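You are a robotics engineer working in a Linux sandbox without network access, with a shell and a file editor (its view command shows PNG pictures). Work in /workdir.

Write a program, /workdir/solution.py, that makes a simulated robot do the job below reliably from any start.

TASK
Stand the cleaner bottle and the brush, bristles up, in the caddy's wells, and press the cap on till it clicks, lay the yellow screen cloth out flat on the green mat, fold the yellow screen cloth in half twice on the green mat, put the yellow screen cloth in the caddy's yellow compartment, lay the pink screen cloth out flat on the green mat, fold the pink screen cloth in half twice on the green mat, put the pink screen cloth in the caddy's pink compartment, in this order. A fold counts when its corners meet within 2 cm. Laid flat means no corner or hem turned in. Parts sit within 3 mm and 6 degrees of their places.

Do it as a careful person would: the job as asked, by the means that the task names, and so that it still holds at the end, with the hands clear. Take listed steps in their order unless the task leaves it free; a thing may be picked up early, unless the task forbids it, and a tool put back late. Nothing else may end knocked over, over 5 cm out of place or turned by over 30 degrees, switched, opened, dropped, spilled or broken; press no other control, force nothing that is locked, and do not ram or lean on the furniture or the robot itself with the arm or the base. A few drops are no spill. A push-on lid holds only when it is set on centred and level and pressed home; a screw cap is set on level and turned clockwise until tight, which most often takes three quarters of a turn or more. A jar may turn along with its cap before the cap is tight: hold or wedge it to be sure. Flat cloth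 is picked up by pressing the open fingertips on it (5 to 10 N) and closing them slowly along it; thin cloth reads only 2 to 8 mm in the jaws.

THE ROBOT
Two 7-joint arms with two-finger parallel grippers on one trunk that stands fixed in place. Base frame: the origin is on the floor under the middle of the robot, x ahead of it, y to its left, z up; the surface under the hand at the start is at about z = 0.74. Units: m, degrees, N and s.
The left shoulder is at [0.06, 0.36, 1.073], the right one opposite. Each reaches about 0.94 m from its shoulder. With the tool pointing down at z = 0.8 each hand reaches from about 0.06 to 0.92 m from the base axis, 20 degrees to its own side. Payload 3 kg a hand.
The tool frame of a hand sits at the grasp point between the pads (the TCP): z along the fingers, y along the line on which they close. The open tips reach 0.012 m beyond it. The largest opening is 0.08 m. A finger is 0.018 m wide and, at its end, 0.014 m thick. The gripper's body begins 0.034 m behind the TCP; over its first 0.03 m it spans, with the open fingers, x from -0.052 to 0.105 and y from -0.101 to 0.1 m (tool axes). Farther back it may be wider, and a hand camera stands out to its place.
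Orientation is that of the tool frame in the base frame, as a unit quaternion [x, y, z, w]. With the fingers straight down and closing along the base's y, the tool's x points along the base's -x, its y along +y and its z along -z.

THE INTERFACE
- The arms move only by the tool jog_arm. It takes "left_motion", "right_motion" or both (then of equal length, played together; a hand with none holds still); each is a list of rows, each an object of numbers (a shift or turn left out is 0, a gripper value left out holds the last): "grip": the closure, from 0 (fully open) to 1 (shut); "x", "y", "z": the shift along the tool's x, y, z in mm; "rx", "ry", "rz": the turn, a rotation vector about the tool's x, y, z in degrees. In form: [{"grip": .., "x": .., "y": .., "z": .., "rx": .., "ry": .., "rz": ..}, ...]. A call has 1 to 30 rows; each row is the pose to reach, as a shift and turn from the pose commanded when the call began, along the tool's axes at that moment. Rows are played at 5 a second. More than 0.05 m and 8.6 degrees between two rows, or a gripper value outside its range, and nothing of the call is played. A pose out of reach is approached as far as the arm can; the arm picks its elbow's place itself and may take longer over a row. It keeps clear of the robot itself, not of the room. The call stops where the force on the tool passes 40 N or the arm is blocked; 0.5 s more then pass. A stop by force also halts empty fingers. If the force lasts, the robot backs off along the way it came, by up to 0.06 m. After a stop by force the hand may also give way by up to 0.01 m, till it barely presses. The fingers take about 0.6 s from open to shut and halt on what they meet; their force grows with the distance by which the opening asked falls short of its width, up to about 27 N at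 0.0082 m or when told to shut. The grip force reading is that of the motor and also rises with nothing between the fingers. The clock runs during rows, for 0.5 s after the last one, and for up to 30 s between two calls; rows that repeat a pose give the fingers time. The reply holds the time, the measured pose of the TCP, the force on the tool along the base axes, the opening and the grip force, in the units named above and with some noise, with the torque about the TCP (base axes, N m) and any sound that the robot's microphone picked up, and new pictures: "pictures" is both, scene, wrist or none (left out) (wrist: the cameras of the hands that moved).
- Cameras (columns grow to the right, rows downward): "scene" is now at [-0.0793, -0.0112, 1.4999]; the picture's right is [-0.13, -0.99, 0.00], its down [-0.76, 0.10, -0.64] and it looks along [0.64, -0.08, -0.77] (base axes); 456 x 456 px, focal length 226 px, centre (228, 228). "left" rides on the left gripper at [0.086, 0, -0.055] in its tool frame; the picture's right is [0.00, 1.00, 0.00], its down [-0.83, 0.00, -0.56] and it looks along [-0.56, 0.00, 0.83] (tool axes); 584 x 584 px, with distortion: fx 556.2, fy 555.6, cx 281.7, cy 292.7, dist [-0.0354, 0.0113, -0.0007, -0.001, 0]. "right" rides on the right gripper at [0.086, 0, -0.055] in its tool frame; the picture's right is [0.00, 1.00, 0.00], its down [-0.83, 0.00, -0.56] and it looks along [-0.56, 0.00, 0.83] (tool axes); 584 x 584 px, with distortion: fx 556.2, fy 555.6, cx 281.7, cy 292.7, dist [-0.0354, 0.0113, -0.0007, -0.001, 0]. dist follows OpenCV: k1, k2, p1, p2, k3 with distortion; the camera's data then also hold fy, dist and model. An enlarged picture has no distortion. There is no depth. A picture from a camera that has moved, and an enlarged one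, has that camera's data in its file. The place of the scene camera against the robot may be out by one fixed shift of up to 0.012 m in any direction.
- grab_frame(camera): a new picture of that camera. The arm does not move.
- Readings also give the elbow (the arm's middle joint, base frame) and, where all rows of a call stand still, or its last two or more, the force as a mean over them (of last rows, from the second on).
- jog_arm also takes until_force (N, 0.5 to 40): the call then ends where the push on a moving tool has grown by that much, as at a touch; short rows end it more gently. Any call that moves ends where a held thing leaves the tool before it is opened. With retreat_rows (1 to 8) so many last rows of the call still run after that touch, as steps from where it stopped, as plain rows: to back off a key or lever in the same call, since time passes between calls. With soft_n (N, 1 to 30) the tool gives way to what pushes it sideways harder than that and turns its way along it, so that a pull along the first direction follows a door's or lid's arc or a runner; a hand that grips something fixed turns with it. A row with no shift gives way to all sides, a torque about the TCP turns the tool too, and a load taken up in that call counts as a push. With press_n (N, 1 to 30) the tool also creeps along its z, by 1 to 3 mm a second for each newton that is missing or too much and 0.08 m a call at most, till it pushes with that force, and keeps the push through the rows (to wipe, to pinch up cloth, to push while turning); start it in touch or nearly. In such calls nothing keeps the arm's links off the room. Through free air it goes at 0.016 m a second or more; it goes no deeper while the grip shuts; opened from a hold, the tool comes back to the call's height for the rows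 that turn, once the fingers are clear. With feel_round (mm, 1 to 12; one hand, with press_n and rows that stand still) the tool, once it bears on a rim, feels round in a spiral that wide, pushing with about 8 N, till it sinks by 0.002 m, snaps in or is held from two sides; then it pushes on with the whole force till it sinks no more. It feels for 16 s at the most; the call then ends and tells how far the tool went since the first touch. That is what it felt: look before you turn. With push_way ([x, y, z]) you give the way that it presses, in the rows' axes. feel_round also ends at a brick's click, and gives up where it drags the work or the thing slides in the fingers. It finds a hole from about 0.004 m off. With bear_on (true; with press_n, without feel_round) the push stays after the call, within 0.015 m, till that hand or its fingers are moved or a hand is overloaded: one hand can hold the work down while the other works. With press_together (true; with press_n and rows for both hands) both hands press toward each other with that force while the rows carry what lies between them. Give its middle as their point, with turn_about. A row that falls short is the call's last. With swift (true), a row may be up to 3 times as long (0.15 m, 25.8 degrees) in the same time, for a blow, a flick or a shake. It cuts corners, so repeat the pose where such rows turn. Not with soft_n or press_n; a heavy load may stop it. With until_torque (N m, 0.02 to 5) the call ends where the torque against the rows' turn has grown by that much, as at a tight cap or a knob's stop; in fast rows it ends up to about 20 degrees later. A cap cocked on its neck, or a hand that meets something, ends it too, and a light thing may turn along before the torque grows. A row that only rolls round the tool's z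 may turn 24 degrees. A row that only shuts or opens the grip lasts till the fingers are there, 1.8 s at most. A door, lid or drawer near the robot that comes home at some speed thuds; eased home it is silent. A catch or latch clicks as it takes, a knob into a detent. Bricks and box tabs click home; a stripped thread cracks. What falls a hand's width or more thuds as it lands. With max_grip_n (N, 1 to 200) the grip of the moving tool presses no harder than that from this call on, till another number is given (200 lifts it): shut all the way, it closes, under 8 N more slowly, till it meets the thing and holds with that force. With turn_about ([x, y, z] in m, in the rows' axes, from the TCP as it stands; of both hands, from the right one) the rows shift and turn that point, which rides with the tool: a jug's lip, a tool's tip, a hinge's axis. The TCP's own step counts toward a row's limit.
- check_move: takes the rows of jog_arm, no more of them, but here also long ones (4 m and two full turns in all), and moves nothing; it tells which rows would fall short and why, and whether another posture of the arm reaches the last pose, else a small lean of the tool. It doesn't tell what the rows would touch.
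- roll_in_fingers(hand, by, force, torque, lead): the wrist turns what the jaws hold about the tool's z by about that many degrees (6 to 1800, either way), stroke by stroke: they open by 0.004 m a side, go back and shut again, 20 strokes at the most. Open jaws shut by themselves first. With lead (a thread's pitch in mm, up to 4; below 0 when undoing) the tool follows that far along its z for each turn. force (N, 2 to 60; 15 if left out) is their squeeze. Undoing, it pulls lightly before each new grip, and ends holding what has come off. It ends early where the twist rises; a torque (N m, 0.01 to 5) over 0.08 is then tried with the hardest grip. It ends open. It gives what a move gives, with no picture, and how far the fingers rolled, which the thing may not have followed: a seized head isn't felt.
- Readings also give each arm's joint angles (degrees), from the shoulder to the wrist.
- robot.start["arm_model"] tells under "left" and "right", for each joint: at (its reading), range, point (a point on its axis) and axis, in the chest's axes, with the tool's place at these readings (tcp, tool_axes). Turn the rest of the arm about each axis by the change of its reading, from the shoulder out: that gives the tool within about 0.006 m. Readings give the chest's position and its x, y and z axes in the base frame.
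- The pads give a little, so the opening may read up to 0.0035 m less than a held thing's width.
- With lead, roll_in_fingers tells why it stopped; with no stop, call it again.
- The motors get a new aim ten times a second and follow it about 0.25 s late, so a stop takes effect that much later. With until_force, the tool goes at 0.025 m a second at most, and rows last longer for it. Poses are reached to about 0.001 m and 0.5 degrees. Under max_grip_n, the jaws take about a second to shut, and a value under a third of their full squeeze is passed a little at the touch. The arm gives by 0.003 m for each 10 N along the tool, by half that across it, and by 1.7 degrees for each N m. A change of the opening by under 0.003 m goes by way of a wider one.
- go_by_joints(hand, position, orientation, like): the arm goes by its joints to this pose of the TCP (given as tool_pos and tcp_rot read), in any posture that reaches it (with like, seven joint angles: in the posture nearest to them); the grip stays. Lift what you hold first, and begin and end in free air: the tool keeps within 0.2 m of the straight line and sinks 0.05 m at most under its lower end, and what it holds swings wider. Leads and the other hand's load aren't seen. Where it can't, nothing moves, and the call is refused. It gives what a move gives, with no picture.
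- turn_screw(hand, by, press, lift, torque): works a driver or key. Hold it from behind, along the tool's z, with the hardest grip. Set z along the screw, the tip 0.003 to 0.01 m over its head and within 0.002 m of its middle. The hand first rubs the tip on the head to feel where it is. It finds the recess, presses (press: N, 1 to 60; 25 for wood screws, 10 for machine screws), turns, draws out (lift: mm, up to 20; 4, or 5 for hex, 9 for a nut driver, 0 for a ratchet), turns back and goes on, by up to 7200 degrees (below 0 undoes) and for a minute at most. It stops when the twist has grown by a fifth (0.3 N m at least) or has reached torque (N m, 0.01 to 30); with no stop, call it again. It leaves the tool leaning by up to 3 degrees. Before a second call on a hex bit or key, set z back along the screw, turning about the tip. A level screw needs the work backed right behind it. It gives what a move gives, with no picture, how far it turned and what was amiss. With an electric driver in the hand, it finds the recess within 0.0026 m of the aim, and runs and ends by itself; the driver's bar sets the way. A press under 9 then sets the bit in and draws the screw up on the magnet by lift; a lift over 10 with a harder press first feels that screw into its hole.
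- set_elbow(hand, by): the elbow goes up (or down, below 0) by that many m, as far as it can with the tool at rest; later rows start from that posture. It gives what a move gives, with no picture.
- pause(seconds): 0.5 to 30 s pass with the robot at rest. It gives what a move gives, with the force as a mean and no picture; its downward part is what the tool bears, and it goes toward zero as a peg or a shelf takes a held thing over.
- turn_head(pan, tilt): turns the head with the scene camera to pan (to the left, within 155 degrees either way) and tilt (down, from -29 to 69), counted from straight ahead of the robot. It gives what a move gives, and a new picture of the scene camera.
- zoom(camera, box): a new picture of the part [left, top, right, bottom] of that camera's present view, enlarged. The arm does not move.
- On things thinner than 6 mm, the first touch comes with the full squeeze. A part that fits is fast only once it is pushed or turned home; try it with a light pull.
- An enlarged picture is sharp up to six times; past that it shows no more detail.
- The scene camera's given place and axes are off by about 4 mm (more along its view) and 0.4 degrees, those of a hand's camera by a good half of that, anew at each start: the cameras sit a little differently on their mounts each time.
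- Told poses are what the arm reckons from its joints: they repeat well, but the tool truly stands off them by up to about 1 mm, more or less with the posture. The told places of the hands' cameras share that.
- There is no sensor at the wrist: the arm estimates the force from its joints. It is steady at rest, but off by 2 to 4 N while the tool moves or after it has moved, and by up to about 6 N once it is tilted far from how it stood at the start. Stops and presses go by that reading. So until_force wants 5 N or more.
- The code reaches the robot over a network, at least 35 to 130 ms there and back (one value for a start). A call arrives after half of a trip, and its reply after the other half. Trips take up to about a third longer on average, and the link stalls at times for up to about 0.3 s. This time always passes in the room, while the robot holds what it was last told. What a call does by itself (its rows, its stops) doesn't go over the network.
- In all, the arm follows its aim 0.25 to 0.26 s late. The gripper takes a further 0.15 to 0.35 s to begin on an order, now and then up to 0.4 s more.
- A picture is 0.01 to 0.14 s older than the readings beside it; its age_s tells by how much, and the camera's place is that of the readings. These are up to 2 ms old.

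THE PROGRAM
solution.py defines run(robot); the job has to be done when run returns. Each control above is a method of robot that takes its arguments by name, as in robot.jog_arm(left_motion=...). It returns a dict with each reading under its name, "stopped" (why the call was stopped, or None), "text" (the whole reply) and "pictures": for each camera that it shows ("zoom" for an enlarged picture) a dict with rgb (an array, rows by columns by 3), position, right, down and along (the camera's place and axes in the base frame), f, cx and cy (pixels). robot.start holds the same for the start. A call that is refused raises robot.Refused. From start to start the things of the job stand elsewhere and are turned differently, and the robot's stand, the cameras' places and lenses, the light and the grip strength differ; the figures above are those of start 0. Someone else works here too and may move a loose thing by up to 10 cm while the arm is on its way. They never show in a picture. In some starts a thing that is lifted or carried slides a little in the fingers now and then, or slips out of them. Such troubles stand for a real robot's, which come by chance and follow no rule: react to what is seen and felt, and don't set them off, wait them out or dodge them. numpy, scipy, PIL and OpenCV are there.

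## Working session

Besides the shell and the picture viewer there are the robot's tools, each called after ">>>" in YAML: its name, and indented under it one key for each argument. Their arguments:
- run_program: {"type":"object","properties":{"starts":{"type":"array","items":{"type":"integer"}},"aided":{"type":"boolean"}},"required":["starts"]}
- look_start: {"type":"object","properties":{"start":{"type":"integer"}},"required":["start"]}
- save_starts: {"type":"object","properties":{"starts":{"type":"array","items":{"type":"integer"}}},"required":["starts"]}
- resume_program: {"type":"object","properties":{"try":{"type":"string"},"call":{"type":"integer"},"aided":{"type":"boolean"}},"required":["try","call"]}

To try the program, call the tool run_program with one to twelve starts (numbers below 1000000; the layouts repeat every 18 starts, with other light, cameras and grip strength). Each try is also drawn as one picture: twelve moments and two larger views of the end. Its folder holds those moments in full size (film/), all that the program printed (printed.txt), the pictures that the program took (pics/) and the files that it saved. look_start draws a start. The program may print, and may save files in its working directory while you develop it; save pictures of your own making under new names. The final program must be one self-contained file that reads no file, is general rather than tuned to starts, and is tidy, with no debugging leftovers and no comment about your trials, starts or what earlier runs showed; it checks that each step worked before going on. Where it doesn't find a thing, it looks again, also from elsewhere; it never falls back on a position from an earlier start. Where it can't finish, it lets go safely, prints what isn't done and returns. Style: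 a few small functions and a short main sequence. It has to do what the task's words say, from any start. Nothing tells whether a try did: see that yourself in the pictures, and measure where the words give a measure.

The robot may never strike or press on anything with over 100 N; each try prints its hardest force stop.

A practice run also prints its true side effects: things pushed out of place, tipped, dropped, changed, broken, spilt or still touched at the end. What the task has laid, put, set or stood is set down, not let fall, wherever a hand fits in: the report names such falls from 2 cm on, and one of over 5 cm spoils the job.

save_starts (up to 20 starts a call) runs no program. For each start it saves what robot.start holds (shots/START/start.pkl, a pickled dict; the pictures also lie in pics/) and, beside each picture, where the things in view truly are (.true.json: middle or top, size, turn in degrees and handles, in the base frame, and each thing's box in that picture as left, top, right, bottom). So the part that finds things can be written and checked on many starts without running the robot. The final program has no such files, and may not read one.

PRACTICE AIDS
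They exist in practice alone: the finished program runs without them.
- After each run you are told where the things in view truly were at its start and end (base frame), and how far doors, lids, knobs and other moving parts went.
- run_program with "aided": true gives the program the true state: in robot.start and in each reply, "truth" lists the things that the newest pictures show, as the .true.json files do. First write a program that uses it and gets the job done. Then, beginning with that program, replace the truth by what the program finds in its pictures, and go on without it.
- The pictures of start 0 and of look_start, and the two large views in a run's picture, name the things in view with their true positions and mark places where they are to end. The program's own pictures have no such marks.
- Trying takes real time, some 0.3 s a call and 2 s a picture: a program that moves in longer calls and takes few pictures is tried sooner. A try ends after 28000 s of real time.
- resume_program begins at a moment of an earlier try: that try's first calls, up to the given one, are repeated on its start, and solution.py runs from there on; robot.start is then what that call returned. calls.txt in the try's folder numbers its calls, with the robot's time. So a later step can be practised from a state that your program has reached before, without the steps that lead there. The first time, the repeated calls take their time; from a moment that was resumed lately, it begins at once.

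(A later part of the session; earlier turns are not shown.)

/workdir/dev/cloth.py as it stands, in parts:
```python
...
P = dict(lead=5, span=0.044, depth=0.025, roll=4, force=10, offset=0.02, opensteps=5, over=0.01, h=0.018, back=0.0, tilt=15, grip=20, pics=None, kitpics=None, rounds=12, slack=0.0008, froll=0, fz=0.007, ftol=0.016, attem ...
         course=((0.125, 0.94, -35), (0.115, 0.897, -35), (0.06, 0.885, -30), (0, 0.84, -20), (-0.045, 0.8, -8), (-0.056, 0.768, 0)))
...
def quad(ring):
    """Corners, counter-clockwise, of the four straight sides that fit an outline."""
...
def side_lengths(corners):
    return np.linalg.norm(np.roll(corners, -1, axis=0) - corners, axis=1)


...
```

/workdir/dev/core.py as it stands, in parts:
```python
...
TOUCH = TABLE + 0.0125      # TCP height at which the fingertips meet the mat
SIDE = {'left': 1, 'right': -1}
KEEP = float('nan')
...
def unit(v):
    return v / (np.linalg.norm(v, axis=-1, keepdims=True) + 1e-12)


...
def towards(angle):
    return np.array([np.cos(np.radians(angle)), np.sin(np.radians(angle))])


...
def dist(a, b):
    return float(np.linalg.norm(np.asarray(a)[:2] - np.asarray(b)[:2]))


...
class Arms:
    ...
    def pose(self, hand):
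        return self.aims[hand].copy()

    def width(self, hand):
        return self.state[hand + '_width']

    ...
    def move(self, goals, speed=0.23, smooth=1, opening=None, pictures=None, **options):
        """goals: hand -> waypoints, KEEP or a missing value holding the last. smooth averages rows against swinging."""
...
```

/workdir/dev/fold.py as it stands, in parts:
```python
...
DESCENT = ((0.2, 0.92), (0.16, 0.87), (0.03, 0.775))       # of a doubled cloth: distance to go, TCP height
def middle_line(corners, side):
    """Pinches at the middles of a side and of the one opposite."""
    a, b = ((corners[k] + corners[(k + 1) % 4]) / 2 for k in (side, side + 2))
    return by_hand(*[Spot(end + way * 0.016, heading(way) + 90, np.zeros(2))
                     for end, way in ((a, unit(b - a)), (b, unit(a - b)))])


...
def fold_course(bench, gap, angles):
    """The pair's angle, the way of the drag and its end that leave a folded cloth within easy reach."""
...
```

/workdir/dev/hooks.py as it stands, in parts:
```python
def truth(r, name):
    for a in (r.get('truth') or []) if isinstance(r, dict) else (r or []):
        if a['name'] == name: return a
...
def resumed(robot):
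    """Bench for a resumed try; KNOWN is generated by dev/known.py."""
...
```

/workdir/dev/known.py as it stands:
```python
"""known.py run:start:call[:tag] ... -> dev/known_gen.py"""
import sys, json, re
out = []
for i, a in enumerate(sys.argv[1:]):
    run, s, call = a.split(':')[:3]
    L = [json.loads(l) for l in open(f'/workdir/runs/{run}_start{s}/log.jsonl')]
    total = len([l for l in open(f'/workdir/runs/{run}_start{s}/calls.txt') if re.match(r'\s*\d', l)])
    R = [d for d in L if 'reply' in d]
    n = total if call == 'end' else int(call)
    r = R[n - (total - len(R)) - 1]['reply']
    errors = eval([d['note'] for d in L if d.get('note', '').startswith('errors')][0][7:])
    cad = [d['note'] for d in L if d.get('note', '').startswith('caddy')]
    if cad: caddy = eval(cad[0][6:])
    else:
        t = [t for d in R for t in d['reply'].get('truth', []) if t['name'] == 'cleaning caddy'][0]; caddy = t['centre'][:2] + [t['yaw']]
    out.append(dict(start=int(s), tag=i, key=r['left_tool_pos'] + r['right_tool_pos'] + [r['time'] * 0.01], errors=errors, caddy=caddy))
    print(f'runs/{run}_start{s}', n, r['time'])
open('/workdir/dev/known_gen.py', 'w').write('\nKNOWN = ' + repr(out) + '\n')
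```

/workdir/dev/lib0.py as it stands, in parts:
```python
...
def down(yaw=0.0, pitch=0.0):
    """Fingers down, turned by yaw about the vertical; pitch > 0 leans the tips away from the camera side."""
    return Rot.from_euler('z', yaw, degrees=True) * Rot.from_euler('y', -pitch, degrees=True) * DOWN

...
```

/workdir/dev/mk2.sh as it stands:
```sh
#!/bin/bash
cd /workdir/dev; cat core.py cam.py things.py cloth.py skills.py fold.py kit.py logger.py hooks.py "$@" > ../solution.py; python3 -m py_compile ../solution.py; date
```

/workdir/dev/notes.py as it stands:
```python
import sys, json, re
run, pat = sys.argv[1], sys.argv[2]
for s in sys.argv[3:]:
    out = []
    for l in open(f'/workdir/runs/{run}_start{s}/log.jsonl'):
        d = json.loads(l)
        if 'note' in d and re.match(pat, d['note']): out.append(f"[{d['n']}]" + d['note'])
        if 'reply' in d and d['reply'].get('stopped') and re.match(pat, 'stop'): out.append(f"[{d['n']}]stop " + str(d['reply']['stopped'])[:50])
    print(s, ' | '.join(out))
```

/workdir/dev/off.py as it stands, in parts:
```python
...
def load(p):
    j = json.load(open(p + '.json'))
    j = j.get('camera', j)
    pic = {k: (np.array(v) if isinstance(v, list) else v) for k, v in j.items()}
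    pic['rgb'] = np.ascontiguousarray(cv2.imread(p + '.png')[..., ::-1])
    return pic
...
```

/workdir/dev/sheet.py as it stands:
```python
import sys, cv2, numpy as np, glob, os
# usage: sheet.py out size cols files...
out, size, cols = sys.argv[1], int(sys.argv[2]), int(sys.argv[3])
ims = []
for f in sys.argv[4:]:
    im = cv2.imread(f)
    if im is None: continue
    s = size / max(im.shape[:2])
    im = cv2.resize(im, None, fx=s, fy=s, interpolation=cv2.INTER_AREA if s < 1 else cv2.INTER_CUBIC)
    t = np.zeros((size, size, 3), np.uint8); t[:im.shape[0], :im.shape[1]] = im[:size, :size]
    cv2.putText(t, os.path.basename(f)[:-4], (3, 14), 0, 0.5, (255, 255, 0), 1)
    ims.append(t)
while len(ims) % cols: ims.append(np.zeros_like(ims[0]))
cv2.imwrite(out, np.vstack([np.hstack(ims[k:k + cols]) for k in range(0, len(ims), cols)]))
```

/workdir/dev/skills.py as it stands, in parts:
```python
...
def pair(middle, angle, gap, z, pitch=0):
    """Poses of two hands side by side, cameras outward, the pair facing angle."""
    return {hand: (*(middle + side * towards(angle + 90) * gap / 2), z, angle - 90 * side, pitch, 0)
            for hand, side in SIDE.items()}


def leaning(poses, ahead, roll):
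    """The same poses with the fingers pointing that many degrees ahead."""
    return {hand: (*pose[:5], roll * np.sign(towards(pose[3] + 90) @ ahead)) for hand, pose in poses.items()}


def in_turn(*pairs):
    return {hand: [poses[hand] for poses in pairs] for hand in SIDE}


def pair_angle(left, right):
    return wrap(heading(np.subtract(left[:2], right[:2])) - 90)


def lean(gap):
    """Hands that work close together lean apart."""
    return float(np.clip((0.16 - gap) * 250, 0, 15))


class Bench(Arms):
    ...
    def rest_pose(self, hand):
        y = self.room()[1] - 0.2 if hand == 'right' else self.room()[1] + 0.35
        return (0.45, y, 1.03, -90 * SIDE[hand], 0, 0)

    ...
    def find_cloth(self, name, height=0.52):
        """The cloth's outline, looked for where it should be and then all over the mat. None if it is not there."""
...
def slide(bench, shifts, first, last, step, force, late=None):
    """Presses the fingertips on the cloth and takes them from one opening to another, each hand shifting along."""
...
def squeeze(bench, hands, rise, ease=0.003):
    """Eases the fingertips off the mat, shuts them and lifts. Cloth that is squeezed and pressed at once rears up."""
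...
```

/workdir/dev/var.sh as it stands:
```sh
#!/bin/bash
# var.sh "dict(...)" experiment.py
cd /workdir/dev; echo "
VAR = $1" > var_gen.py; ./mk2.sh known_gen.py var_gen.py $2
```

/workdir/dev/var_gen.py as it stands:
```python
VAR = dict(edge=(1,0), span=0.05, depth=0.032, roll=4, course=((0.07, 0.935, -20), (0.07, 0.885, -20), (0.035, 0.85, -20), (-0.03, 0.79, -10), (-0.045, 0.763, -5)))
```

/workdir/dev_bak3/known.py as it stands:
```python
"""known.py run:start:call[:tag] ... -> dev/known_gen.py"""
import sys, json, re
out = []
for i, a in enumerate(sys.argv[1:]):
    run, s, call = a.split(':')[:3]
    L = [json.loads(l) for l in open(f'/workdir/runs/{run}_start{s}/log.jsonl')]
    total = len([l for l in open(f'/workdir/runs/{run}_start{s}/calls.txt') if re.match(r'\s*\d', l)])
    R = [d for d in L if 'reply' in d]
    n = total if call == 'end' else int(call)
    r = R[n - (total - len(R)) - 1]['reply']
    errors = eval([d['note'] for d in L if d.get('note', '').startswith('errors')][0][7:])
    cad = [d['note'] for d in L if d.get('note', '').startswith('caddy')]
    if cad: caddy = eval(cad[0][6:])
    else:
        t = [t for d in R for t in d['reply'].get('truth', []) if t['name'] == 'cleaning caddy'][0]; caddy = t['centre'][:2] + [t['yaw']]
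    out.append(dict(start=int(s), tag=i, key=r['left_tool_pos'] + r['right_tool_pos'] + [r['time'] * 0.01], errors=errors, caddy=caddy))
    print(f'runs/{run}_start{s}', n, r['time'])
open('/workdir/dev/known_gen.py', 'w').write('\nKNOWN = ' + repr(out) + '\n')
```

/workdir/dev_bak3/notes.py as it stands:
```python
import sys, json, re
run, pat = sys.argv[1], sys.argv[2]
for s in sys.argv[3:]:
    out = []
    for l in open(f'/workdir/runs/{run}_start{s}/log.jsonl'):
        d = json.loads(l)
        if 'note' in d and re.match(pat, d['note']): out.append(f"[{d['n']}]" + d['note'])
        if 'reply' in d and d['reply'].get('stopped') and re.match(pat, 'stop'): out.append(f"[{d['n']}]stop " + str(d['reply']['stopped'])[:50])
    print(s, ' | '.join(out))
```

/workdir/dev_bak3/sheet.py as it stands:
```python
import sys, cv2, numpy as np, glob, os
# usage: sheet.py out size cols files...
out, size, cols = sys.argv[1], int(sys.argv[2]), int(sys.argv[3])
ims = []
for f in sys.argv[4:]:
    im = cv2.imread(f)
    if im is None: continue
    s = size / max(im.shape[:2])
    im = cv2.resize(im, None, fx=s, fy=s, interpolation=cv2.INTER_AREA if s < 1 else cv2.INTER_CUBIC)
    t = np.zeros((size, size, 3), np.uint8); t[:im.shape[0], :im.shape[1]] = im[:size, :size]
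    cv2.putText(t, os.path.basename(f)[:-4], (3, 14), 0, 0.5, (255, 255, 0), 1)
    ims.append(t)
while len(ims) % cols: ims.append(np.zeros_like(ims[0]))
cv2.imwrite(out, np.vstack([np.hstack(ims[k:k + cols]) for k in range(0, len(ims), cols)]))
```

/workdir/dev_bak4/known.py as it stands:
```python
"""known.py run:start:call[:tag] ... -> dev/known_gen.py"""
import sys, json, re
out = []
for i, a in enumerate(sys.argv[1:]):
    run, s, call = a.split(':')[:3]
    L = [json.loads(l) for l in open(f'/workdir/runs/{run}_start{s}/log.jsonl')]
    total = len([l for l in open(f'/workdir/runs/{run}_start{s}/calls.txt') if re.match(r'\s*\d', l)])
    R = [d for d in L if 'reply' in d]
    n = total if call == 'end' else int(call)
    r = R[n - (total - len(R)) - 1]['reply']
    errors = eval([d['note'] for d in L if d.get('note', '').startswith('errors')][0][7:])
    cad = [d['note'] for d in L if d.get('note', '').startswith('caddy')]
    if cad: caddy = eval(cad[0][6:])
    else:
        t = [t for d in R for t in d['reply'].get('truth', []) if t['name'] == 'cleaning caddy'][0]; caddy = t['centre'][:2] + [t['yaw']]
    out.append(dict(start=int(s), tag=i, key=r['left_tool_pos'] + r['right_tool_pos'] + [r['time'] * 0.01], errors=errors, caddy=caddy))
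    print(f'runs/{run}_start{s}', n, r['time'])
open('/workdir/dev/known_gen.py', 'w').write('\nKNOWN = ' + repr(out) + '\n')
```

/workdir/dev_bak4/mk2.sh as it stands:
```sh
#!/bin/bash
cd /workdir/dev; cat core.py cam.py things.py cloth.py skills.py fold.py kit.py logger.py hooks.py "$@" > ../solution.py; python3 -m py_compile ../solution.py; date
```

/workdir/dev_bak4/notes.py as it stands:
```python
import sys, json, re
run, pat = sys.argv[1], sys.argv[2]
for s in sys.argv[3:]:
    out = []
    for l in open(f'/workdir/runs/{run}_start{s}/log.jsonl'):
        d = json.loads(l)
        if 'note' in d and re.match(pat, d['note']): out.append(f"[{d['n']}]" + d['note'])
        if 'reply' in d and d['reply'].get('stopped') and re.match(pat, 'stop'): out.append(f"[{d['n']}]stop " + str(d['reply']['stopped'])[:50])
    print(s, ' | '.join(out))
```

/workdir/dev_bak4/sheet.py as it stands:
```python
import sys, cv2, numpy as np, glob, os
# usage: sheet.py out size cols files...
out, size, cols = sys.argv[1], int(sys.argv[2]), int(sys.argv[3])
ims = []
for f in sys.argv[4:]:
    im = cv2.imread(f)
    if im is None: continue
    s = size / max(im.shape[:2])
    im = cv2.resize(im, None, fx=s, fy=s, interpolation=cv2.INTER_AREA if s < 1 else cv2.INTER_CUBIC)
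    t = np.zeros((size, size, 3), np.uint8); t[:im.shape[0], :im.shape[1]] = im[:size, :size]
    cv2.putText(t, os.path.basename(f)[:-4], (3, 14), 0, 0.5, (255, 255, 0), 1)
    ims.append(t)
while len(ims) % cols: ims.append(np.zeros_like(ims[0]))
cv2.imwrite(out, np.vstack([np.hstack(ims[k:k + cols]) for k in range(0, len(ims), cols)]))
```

```bash
cd /workdir && f=runs/024_start3/solution.py; a=$(grep -n "^def spread(" $f | cut -d: -f1); sed -n "$a,$((a+38))p" $f; grep -n "^P = " $f; tail -22 $f; python3 dev/notes.py 039 'gap' 37 45 42 | cut -c1-700;  python3 dev/notes.py 024 'gap' 3 4 | cut -c1-600
```

```text
bash: 613
781: arithmetic syntax error in expression (error token is "781")
```

```bash
cd /workdir
python3 - <<'E'
import json, pickle
st = pickle.load(open('shots/0/start.pkl', 'rb'))
for h in ('left','right'):
    m = st['arm_model'][h]
    print(h, {k: v for k, v in m.items() if k != 'joints'})
    for j in m['joints']: print('  ', j)
for s, ns in ((36, (4, 34, 41, 57, 79, 110, 122, 140, 149, 150, 169, 177)), (47, (4, 32, 60, 83, 96, 105, 107, 109))):
    for l in open(f'runs/039_start{s}/log.jsonl'):
        d = json.loads(l)
        if 'reply' in d and d['n'] in ns:
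            r = d['reply']; f = lambda v, k=1: ' '.join(str(round(x * k)) for x in v)
            print(s, d['n'], 'L', f(r['left_tool_pos'], 100), '|', f(r['left_joint angles']), '| el', f(r['left_elbow'], 100), ' R', f(r['right_tool_pos'], 100), '|', f(r['right_joint angles']), '| el', f(r['right_elbow'], 100))
E
f=runs/024_start3/solution.py; a=$(grep -n "^def spread(" $f | cut -d: -f1 | tail -1); sed -n "$((a+11)),$((a+36))p" $f | cut -c1-200
```

```text
left {'at': [23.53, 4.94, 7.89, 125.55, -0.83, 49.57, 32.06], 'range': [[-164.0, 164.0], [-99.0, 99.0], [-164.0, 164.0], [6.0, 174.0], [-164.0, 164.0], [-33.0, 179.0], [-209.0, 119.0]], 'point': [[0.06, 0.36, 0.0], [0.06, 0.36, 0.0], [0.085, 0.3491, 0.3148], [0.1551, 0.3063, 0.3078], [0.4491, 0.1243, 0.1215], [0.4491, 0.1243, 0.1215], [0.5237, 0.0777, 0.0144]], 'axis': [[0.0, 0.0, -1.0], [0.3992, 0.9169, 0.0], [-0.079, 0.0344, -0.9963], [0.5208, 0.8536, -0.0118], [-0.6456, 0.4029, 0.6487], [0.5288, 0.8487, -0.0008], [0.0006, 0.0006, 1.0]], 'slides': [False, False, False, False, False, False, False], 'tcp': [0.5237, 0.0777, -0.0856], 'tool_axes': [[-1.0, -0.0023, 0.0006], [-0.0023, 1.0, -0.0006], [-0.0006, -0.0006, -1.0]]}
    near, right, left = bench.room()
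    bench.calibrate(np.array([near + 0.15, right + 0.14]))
    note(bench, 'errors', {h: e.round(5).tolist() for h, e in bench.errors.items()})
    heap = lambda n: np.array(truth(robot.start, n + ' screen cloth')['centre'][:2])
    _S['k'] = layout(robot) * 3
    if layout(robot) % 2:
        bench.other = move_aside(bench, 'pink', heap('pink'))
        lay_flat(bench, 'yellow', heap('yellow'), 14)
    else:
        bench.other = move_aside(bench, 'yellow', heap('yellow'), mx - 0.13)
        lay_flat(bench, 'pink', heap('pink'), 14)Traceback (most recent call last):
  File "<stdin>", line 6, in <module>
KeyError: 'joints'
```

```bash
cd /workdir && python3 - <<'E'
import json
for s, ns in ((36, (4, 34, 41, 57, 79, 110, 122, 140, 149, 150, 169)), (47, (4, 32, 60, 83, 96, 105, 107, 109))):
    for l in open(f'runs/039_start{s}/log.jsonl'):
        d = json.loads(l)
        if 'reply' in d and d['n'] in ns:
            r = d['reply']; f = lambda v, k=1: ' '.join(str(round(x * k)) for x in v)
            print(s, d['n'], 'L', f(r['left_tool_pos'], 100), '|', f(r['left_joint angles']), '| el', f(r['left_elbow'], 100), ' R', f(r['right_tool_pos'], 100), '|', f(r['right_joint angles']), '| el', f(r['right_elbow'], 100))
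E
f=runs/024_start3/solution.py; grep -n "def spread" $f; a=$(grep -n "^def spread(" $f | cut -d: -f1 | head -1); sed -n "$((a+12)),$((a+34))p" $f | cut -c1-200;  python3 dev/notes.py 039 'gap' 37 45 42 | sed 's/run [0-9. ]*//g' | cut -c1-400;  python3 dev/notes.py 024 'gap' 3 4 | sed 's/run [0-9. ]*//g' | cut -c1-300
```

```text
36 4 L 66 15 125 | 22 27 11 57 -32 111 -66 | el 25 27 132  R 45 -46 103 | -2 -23 -12 149 -6 54 -100 | el 1 -38 140
36 34 L 66 15 125 | 22 27 11 57 -32 111 -66 | el 25 27 132  R 61 -53 90 | -14 19 -3 120 1 41 -108 | el 24 -41 134
36 41 L 53 -22 116 | 44 51 24 29 -20 101 -38 | el 25 13 121  R 45 -46 103 | -12 -22 -3 148 -1 54 -104 | el 2 -36 140
36 57 L 58 -6 116 | 44 51 12 27 -32 124 -50 | el 26 14 121  R 45 -46 103 | -18 -22 3 149 2 53 -106 | el 2 -34 140
36 79 L 58 -6 116 | 51 54 -15 23 -12 123 -55 | el 27 14 120  R 45 -46 103 | -30 -23 15 148 7 54 -111 | el 3 -32 139
36 110 L 59 -6 110 | 41 44 8 49 -26 109 -46 | el 26 17 124  R 45 -46 103 | -39 -25 24 149 12 54 -114 | el 3 -29 139
36 122 L 55 -6 110 | 37 35 15 65 -27 105 -40 | el 24 19 129  R 69 -45 112 | -30 16 33 95 -36 76 -77 | el 22 -40 136
36 140 L 56 -6 110 | 35 36 18 63 -29 106 -40 | el 25 20 128  R 45 -46 103 | -45 -26 30 148 15 56 -117 | el 4 -28 139
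36 149 L 68 -1 76 | 164 -92 -104 74 -74 71 -71 | el 38 37 104  R 62 -10 76 | -132 -43 160 113 61 22 -77 | el 26 -18 125
36 150 L 68 -1 76 | 165 -92 -104 72 -74 71 -72 | el 39 36 104  R 62 -10 76 | -132 -44 159 112 60 23 -76 | el 27 -18 125
36 169 L 54 -2 106 | 164 -57 -91 90 -62 104 -17 | el 34 36 124  R 45 -35 98 | -49 -28 51 152 32 52 -114 | el 4 -24 138
47 4 L 62 26 125 | 21 8 -1 85 -28 98 -71 | el 18 32 137  R 45 -33 103 | 9 -25 -4 150 -2 54 -83 | el 1 -38 139
47 32 L 62 26 125 | 21 8 -1 85 -28 98 -71 | el 18 32 137  R 51 -39 90 | -13 2 9 146 0 33 -94 | el 15 -37 139
47 60 L 76 15 104 | -1 39 26 69 -17 75 -66 | el 32 33 127  R 77 -8 104 | 4 48 32 57 -23 81 -59 | el 34 -30 123
47 83 L 64 15 75 | -124 -51 143 106 47 40 -99 | el 26 15 122  R 64 -9 75 | -2 50 28 102 -36 38 -43 | el 35 -33 122
47 96 L 53 -4 117 | -96 -40 121 65 7 107 -62 | el 16 14 129  R 45 -33 103 | -42 -34 45 148 27 60 -107 | el 0 -23 137
47 105 L 67 9 83 | -120 -48 138 98 40 50 -134 | el 25 15 124  R 48 -9 83 | -88 -32 124 134 48 37 -46 | el 12 -15 131
47 107 L 54 -3 123 | -111 -37 138 50 -2 117 -60 | el 19 16 129  R 45 -33 103 | -39 -33 42 149 25 59 -105 | el 0 -24 137
47 109 L 49 8 77 | -124 -30 164 134 58 10 -60 | el 21 18 131  R 57 0 76 | -5 54 40 104 -34 40 -83 | el 36 -33 121
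613:def spread(bench, hold):
781:def spread(bench, hold):
    if len(holding(bench, SIDE)) == 2:
        bench.move(in_turn(pair(start, angle, max(gap, hold.length) + 0.05, top, pitch)), speed=0.025, until_force=5)
    note(bench, 'gap', round(gap, 3), round(dist(bench.pose('left'), bench.pose('right')), 3), 'run', round(run, 2), bench.width('left'), bench.width('right'))
    gap = dist(bench.pose('left'), bench.pose('right')) - 0.006
    low = TOUCH + P['h']
    course = [(run, top), (0.66 * run, TABLE + 0.72 * (top - TABLE)), (0.08, 0.81), (0.03, low), (0, low)]
    def tilted(poses, t): return {hand: (*pose[:5], t * SIDE[hand] * np.sign(ahead @ towards(angle))) for hand, pose in poses.items()}
    if len(holding(bench, SIDE)) == 2:
        bench.move(in_turn(*[tilted(pair(end - ahead * back, angle, gap, z, pitch), P['tilt'] * (z < 0.85)) for back, z in course]), speed=0.16, smooth=4, pictures=P['pics'])
    if len(holding(bench, SIDE)) < 2:
        note(bench, 'LOST', bench.width('left'), bench.width('right'))
        let_down(bench)
        return middle
    if P['loosen']:
        bench.move({hand: [()] for hand in SIDE}, opening=P['loosen'])
    steps = [tilted(pair(end - ahead * P['back'], angle, gap, TOUCH + 0.003 + P['tilt'] * 0.00015, pitch), P['tilt'])]
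    if P['tilt']: steps.append(pair(end - ahead * (P['back'] - 0.003), angle, gap, TOUCH + 0.002, pitch))
    bench.move(in_turn(*steps), speed=0.04, pictures=P['pics'])
    note(bench, 'down', bench.pose('left')[:2].round(3).tolist(), bench.pose('right')[:2].round(3).tolist(), ahead.round(2).tolist())
    smooth_out(bench, {hand: ahead * 0.05 for hand in SIDE}, 0.08, 5, P['loosen'])
    return middle


37 [63]gap 0.202 0.231 | [74]gap 0.26 0.275 | [85]gap 0.254 0.268 | [96]gap 0.269 0.277 | [107]gap 0.269 0.275 | [118]gap 0.272 0.28 | [129]gap 0.271 0.278 | [148]gap 0.267 0.279 | [159]gap 0.276 0.282 | [170]gap 0.273 0.278 
45 [59]gap 0.264 0.278 | [91]gap 0.095 0.1 | [112]gap 0.241 0.27 | [123]gap 0.266 0.274 | [134]gap 0.266 0.274 | [145]gap 0.268 0.273 | [156]gap 0.27 0.276 | [167]gap 0.27 0.275 
42 [60]gap 0.249 0.285 | [71]gap 0.266 0.274 | [122]gap 0.291 0.35 | [133]gap 0.191 0.208 | [144]gap 0.152 0.165 | [155]gap 0.248 0.281 | [166]gap 0.264 0.273 
3 [30]gap 0.285 0.322 | [42]gap 0.255 0.274 | [53]gap 0.265 0.274 | [64]gap 0.272 0.278 | [75]gap 0.273 0.284 | [87]gap 0.271 0.28 | [98]gap 0.276 0.28 | [109]gap 0.276 0.281 | [120]gap 0.277 0.283 | [131]gap 0.276 0.282 
4 [30]gap 0.101 0.108 | [91]gap 0.156 0.183 | [102]gap 0.207 0.233 | [113]gap 0.262 0.318 | [124]gap 0.25 0.263 
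```

```bash
cd /workdir
python3 dev/known.py 032:3:57
cat > dev/h6.py <<'E'

_K = [0]
def snap(bench, tag, cam='left'):
    im = bench.robot.grab_frame(camera=cam)['pictures'][cam]['rgb']
    im = np.ascontiguousarray(im[290:584, 60:504, ::-1]).astype(np.uint8)
    cv2.putText(im, tag, (60, 30), 0, 0.9, (255, 255, 255), 2)
    cv2.imwrite(f's{_K[0]}.png', im); _K[0] += 1
    t = truth(bench.robot.last_truth, 'yellow screen cloth'); K = np.array(t['own_corners'])
    print(tag, max(round(1000 * np.linalg.norm(K[i] - K[j])) for i, j in combinations(range(4), 2)), (K * 1000 - (0, 0, 740)).round().astype(int).tolist(), bench.width('left'), bench.width('right'))

def run(robot):
    robot, bench, start, tag = resumed(robot)
    P.update(VAR); print(VAR); V = VAR
    bench.places['yellow'] = np.array([0.57, 0.1])
    corners = quad(bench.find_cloth('yellow', 0.45))
    spots = middle_line(corners, int(np.argmax(side_lengths(corners)[:2])))
    late = min(SIDE, key=lambda hand: spots[hand].at @ towards(-45)); first = 'left' if late == 'right' else 'right'
    left, right = spots['left'].at, spots['right'].at
    gap, angle = dist(left, right), pair_angle(left, right)
    bench.move({'left': [bench.rest_pose('left')]})
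    bench.move(in_turn(pair((left + right) / 2, angle, gap, TOUCH + 0.07, lean(gap))), opening=V['s1'], max_grip_n=200)
    bench.move({first: [(KEEP, KEEP, TOUCH + 0.008)], late: [(KEEP, KEEP, TOUCH + 0.04)]}, speed=0.16)
    slide(bench, {first: np.zeros(2)}, V['s1'], 0.013, 0.005, V['f1']); snap(bench, 'slid1', first)
    squeeze(bench, [first], 0.004)
    way = unit(spots[late].at - spots[first].at)
    bench.move({first: [(*(spots[first].at + way * V['toward']), TOUCH + V['lift'])]}, speed=0.06)
    bench.move({late: [(KEEP, KEEP, TOUCH + 0.02)]}, opening=V['s2']); snap(bench, 'lifted', late)
    if V['back'] != V['lift']:
        bench.move({first: [(*spots[first].at, TOUCH + V['back'])]}, speed=0.06); snap(bench, 'back', late)
    bench.move({late: [(*(spots[late].at - way * V.get('inset', 0)), TOUCH + 0.008)]})
    half = (V['s2'] + 0.013) / 2
    slide(bench, {late: np.zeros(2)}, V['s2'], half, 0.005, V['f2']); snap(bench, 'half', late)
    slide(bench, {late: np.zeros(2)}, half, 0.013, 0.005, V['f2']); snap(bench, 'slid2', late)
    squeeze(bench, [late], 0.008); snap(bench, 'held', late)
    gap = dist(bench.pose('left'), bench.pose('right'))
    a2, ahead, end = fold_course(bench, gap, [(0, -1)])
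    lifted = pair((left + right) / 2, angle, gap, DESCENT[0][1], lean(gap))
    course = [leaning(pair(end - ahead * back, a2, gap, z, lean(gap)), ahead, -roll) for (back, z), roll in zip((*DESCENT, (0, TOUCH + 0.007)), V['rolls'])]
    bench.move(in_turn(lifted, course[0]), speed=0.12, smooth=4); snap(bench, 'hang', late)
    bench.move(in_turn(*course[1:]), speed=0.1, smooth=4)
    bench.move({hand: [()] for hand in SIDE}, opening=0.07)
    bench.move({hand: [(KEEP, KEEP, TOUCH + 0.04)] for hand in SIDE}); snap(bench, 'laid', late)
E
dev/var.sh "dict(s1=0.06, f1=10, toward=0.01, lift=0.06, back=0.06, s2=0.056, f2=8, rolls=(30,30,8,0))" h6.py
```

```text
runs/032_start3 57 144.0
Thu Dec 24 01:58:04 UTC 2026
```

>>> resume_program:
  try: "runs/032_start3"
  call: 57
  aided: true

```text
start 3: the program ran to its end; ended at 180 s after 23 calls; force stops 0; side effects: none; picture: runs/040_start3/film.png
truly, at the start (base frame, m): cleaning caddy middle [0.591, -0.241, 0.758], turned -90.0 degrees; screen cleaner bottle middle [0.541, -0.241, 0.803], turned -90.0 degrees; dusting brush middle [0.641, -0.181, 0.791], turned -90.0 degrees; bottle cap middle [0.446, -0.176, 0.76], turned 90.0 degrees; yellow screen cloth middle [0.489, 0.358, 0.758], its own corners [[0.429, 0.288, 0.741], [0.477, 0.364, 0.741], [0.534, 0.458, 0.741], [0.571, 0.385, 0.753]], 21% lying open; green mat top [0.607, -0.075, 0.74], turned -90.0 degrees; caddy's yellow compartment top [0.494, -0.214, 0.744], turned -90.0 degrees; pink screen cloth middle [0.725, 0.354, 0.761], its own corners [[0.634, 0.305, 0.741], [0.67, 0.413, 0.742], [0.682, 0.453, 0.769], [0.799, 0.278, 0.767]], 27% lying open; caddy's pink compartment top [0.688, -0.214, 0.744], turned -90.0 degrees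; orange t-shirt middle [0.57, -0.547, 0.793], its own corners (two of the hem, then the upper outer ends) [[0.691, -0.526, 0.795], [0.687, -0.591, 0.79], [0.6, -0.618, 0.791], [0.605, -0.475, 0.793]], the middle of its top edge [0.696, -0.547, 0.789], 28% lying open; folded orange t-shirt middle [0.58, -0.553, 0.771], turned -89.0 degrees; folded orange t-shirt middle [0.588, -0.548, 0.75], turned -91.0 degrees
truly, at the end (base frame, m): cleaning caddy middle [0.591, -0.241, 0.758], turned -90.0 degrees; yellow screen cloth middle [0.527, 0.006, 0.751], its own corners [[0.598, 0.053, 0.741], [0.579, 0.058, 0.741], [0.6, 0.081, 0.741], [0.6, 0.07, 0.741]], 26% lying open; caddy's yellow compartment top [0.494, -0.214, 0.744], turned -90.0 degrees; pink screen cloth middle [0.752, 0.434, 0.756], its own corners [[0.713, 0.381, 0.741], [0.729, 0.419, 0.741], [0.765, 0.501, 0.743], [0.765, 0.44, 0.798]], 17% lying open
{'s1': 0.06, 'f1': 10, 'toward': 0.01, 'lift': 0.06, 'back': 0.06, 's2': 0.056, 'f2': 8, 'rolls': (30, 30, 8, 0)}
slid1 290 [[433, 32, 1], [432, 33, 2], [633, 242, 2], [636, 238, 1]] 0.0601 0.0135
lifted 260 [[443, 39, 1], [442, 41, 2], [627, 223, 2], [630, 220, 1]] 0.056 0.004
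half 238 [[448, 51, 1], [449, 56, 1], [614, 219, 2], [619, 216, 1]] 0.0339 0.004
slid2 223 [[451, 63, 1], [453, 68, 1], [609, 217, 2], [614, 215, 1]] 0.013 0.004
held 210 [[456, 71, 1], [460, 77, 2], [606, 217, 2], [610, 214, 1]] 0.0056 0.004
hang 29 [[693, 54, 60], [688, 58, 73], [686, 77, 76], [689, 65, 63]] 0.0055 0.0038
laid 31 [[598, 53, 1], [579, 58, 1], [600, 81, 1], [600, 70, 1]] 0.0703 0.0699
```

```bash
cd /workdir && python3 dev/sheet.py view/a.png 400 4 runs/040_start3/s?.png
```

```text
(no output)
```

View /workdir/view/a.png

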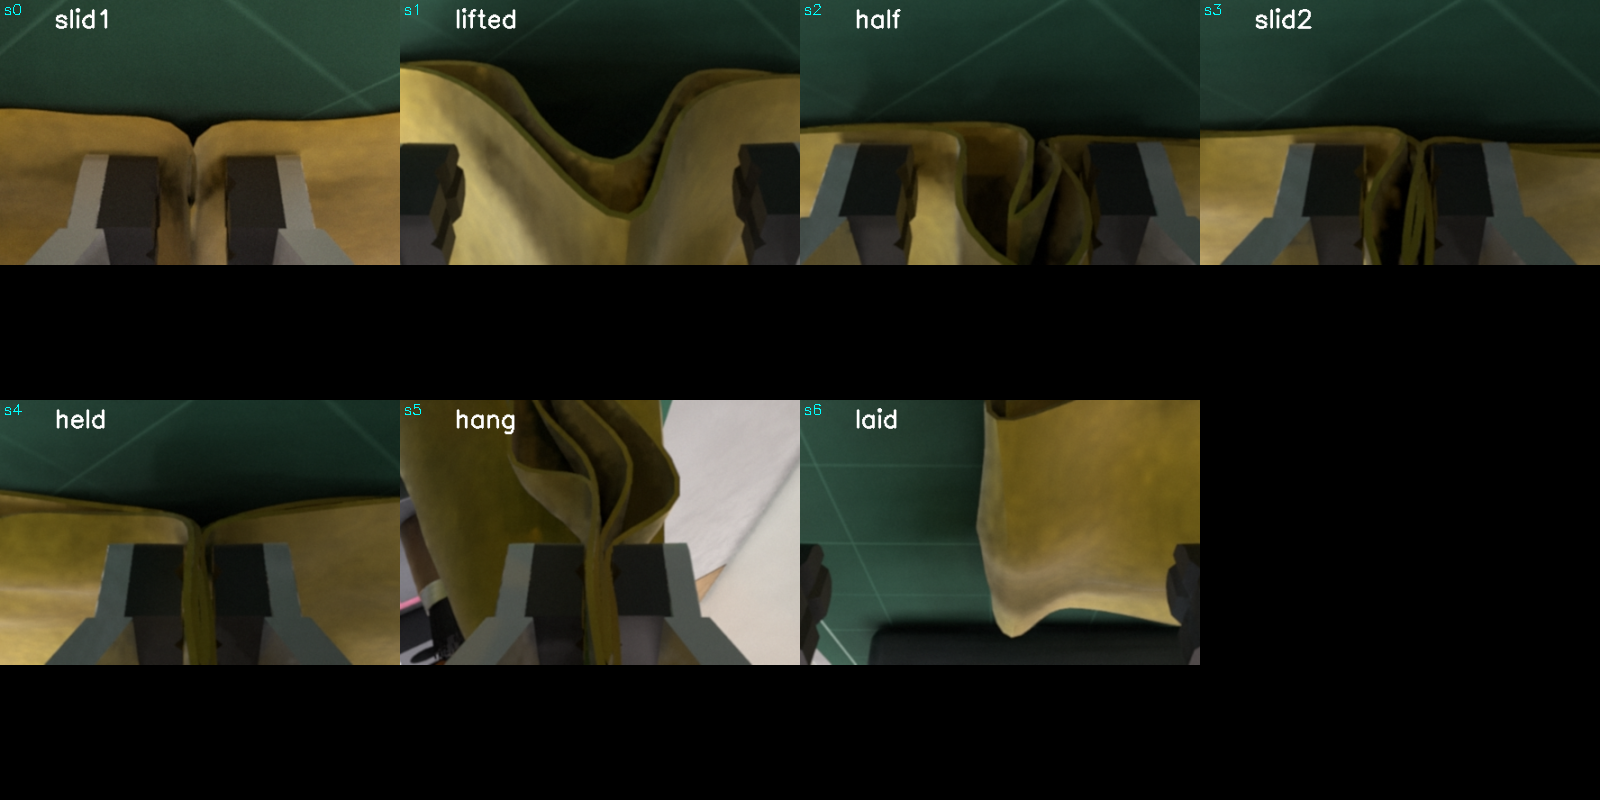

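```bash
cd /workdir; ls; wc -l dev/*.py; cat dev/core.py
```

```text
__pycache__
dev
dev_bak3
dev_bak4
pics
runs
shots
solution.py
start0
view
    25 dev/an1.py
    26 dev/an2.py
    14 dev/an3.py
   108 dev/cam.py
   175 dev/cloth.py
   115 dev/core.py
     7 dev/corners.py
   109 dev/devlib.py
    36 dev/e1.py
    57 dev/e2.py
    18 dev/e3.py
    28 dev/e4.py
    83 dev/e5.py
    68 dev/e6.py
    25 dev/e7.py
    11 dev/e8.py
    13 dev/e9.py
    21 dev/f1.py
    21 dev/f2.py
    48 dev/f3.py
   147 dev/fold.py
    14 dev/folds.py
    12 dev/g1.py
    25 dev/h1.py
    13 dev/h2.py
    16 dev/h3.py
    32 dev/h4.py
    30 dev/h5.py
    42 dev/h6.py
    63 dev/hooks.py
    26 dev/k0.py
    20 dev/k1.py
    20 dev/k2.py
    17 dev/k3.py
   148 dev/kit.py
    18 dev/known.py
     2 dev/known_gen.py
   122 dev/lib0.py
    27 dev/logger.py
    30 dev/main.py
    89 dev/mock.py
     4 dev/n.py
     9 dev/notes.py
    20 dev/off.py
    68 dev/prim0.py
    10 dev/rep.py
    11 dev/seq.py
    14 dev/sheet.py
    15 dev/showlog.py
   425 dev/skills.py
   135 dev/things.py
    13 dev/tl.py
     3 dev/v0.py
     6 dev/v1.py
     2 dev/var_gen.py
    57 dev/vis0.py
  2713 total
from collections import namedtuple
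from itertools import combinations, permutations, product

import numpy as np
import cv2
from scipy.ndimage import gaussian_filter1d, map_coordinates, maximum_filter1d
from scipy.optimize import minimize
from scipy.spatial.transform import Rotation as Rot

TABLE = 0.74
TOUCH = TABLE + 0.0125      # TCP height at which the fingertips meet the mat
SIDE = {'left': 1, 'right': -1}
KEEP = float('nan')
GIVE = 0.00035      # of a pressing arm, in m per N


class Failed(Exception):
    """A step that could not be done."""


def unit(v):
    return v / (np.linalg.norm(v, axis=-1, keepdims=True) + 1e-12)


def cross(a, b):
    return a[..., 0] * b[..., 1] - a[..., 1] * b[..., 0]


def perp(v):
    return np.array([-v[1], v[0]])


def heading(v):
    return np.degrees(np.arctan2(v[1], v[0]))


def towards(angle):
    return np.array([np.cos(np.radians(angle)), np.sin(np.radians(angle))])


def wrap(angle, middle=0.0, period=360.0):
    return (angle - middle + period / 2) % period - period / 2 + middle


def dist(a, b):
    return float(np.linalg.norm(np.asarray(a)[:2] - np.asarray(b)[:2]))


def attitude(yaw, pitch=0.0, roll=0.0):
    """Fingers down, the hand camera looking towards yaw; pitch leans the hand over to the camera's side."""
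    return Rot.from_euler('ZYX', [yaw, -pitch, roll], degrees=True) * Rot.from_quat([0, 1, 0, 0])


class Arms:
    """Moves the hands through poses (x, y, z, yaw, pitch, roll) in the base frame."""

    def __init__(self, robot):
        self.robot, self.state, self.sounds = robot, robot.start, ''
        self.aims = {hand: self.measured(hand) for hand in SIDE}

    def measured(self, hand):
        turn = Rot.from_quat(self.state[hand + '_tcp_rot']) * Rot.from_quat([0, 1, 0, 0]).inv()
        yaw, pitch, roll = turn.as_euler('ZYX', degrees=True)
        return np.array([*self.state[hand + '_tool_pos'], wrap(yaw, -80 * SIDE[hand]), -pitch, roll])

    def pose(self, hand):
        return self.aims[hand].copy()

    def width(self, hand):
        return self.state[hand + '_width']

    def play(self, paths, openings=None, **options):
        """One call through a pose a row. Rows count from the commanded pose, so that is kept track of."""
        for hand, path in paths.items():
            origin, back = self.aims[hand][:3], attitude(*self.aims[hand][3:]).inv()
            steps = [(*back.apply(q[:3] - origin) * 1000, *(back * attitude(*q[3:])).as_rotvec(degrees=True)) for q in path]
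            rows = options[hand + '_motion'] = [dict(zip(('x', 'y', 'z', 'rx', 'ry', 'rz'), map(float, s))) for s in steps]
            for row, opening in zip(rows, (openings or {}).get(hand, ())):
                row.update({} if opening is None else {'grip': float(np.clip(1 - opening / 0.08, 0, 1))})
        self.state = self.robot.jog_arm(**{name: value for name, value in options.items() if value is not None})
        self.sounds += str(self.state.get('heard') or '')
        for hand in SIDE:
            aim, now = np.array(paths[hand][-1] if hand in paths else self.aims[hand]), self.measured(hand)
            if 'press_n' in options or options.get('pictures') or hand not in paths:
                aim[:3] = now[:3] - (0, 0, GIVE * options.get('press_n', 0) * (hand in paths))
            astray = np.linalg.norm(aim[:3] - now[:3]) > 0.009 or abs(aim[3:] - now[3:]).max() > 2
            self.aims[hand] = now if astray or self.state['stopped'] and hand in paths else aim
        return self.state

    def move(self, goals, speed=0.23, smooth=1, opening=None, pictures=None, **options):
        """goals: hand -> waypoints, KEEP or a missing value holding the last. smooth averages rows against swinging."""
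        ways, most = {}, max(map(len, goals.values()))
        for hand, points in goals.items():
            way = [self.pose(hand)]
            for point in [*points, *[()] * (most - len(points))]:
                q = np.r_[point, [KEEP] * (6 - len(point))]
                way.append(np.where(np.isnan(q), way[-1], q))
            ways[hand] = np.array(way)
        steps = [np.diff(way, axis=0) for way in ways.values()]
        seconds = np.max([np.maximum(np.linalg.norm(d[:, :3], axis=1) / speed, np.linalg.norm(d[:, 3:], axis=1) / 38)
                          for d in steps], axis=0)
        knots = np.r_[0, np.cumsum(seconds + 1e-6)]
        times = np.linspace(0, knots[-1], int(np.ceil(knots[-1] / 0.2)) + 1)[1:]
        paths, still = {}, 2 if pictures else 0
        for hand, way in ways.items():
            path = np.array([np.interp(times, knots, column) for column in way.T]).T
            path = np.vstack([way[:1]] * (smooth - 1) + [path] + [way[-1:]] * (smooth - 1 + still))
            paths[hand] = np.array([path[i:i + smooth].mean(axis=0) for i in range(len(path) - smooth + 1)])
        count = len(times) + smooth - 1 + still
        for first in range(0, count, 30):
            reply = self.play({hand: path[first:first + 30] for hand, path in paths.items()}, dict.fromkeys(paths, [opening] * 30),
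                              pictures=pictures if first + 30 >= count else None, **options)
            if reply['stopped']:
                break
        return reply
```

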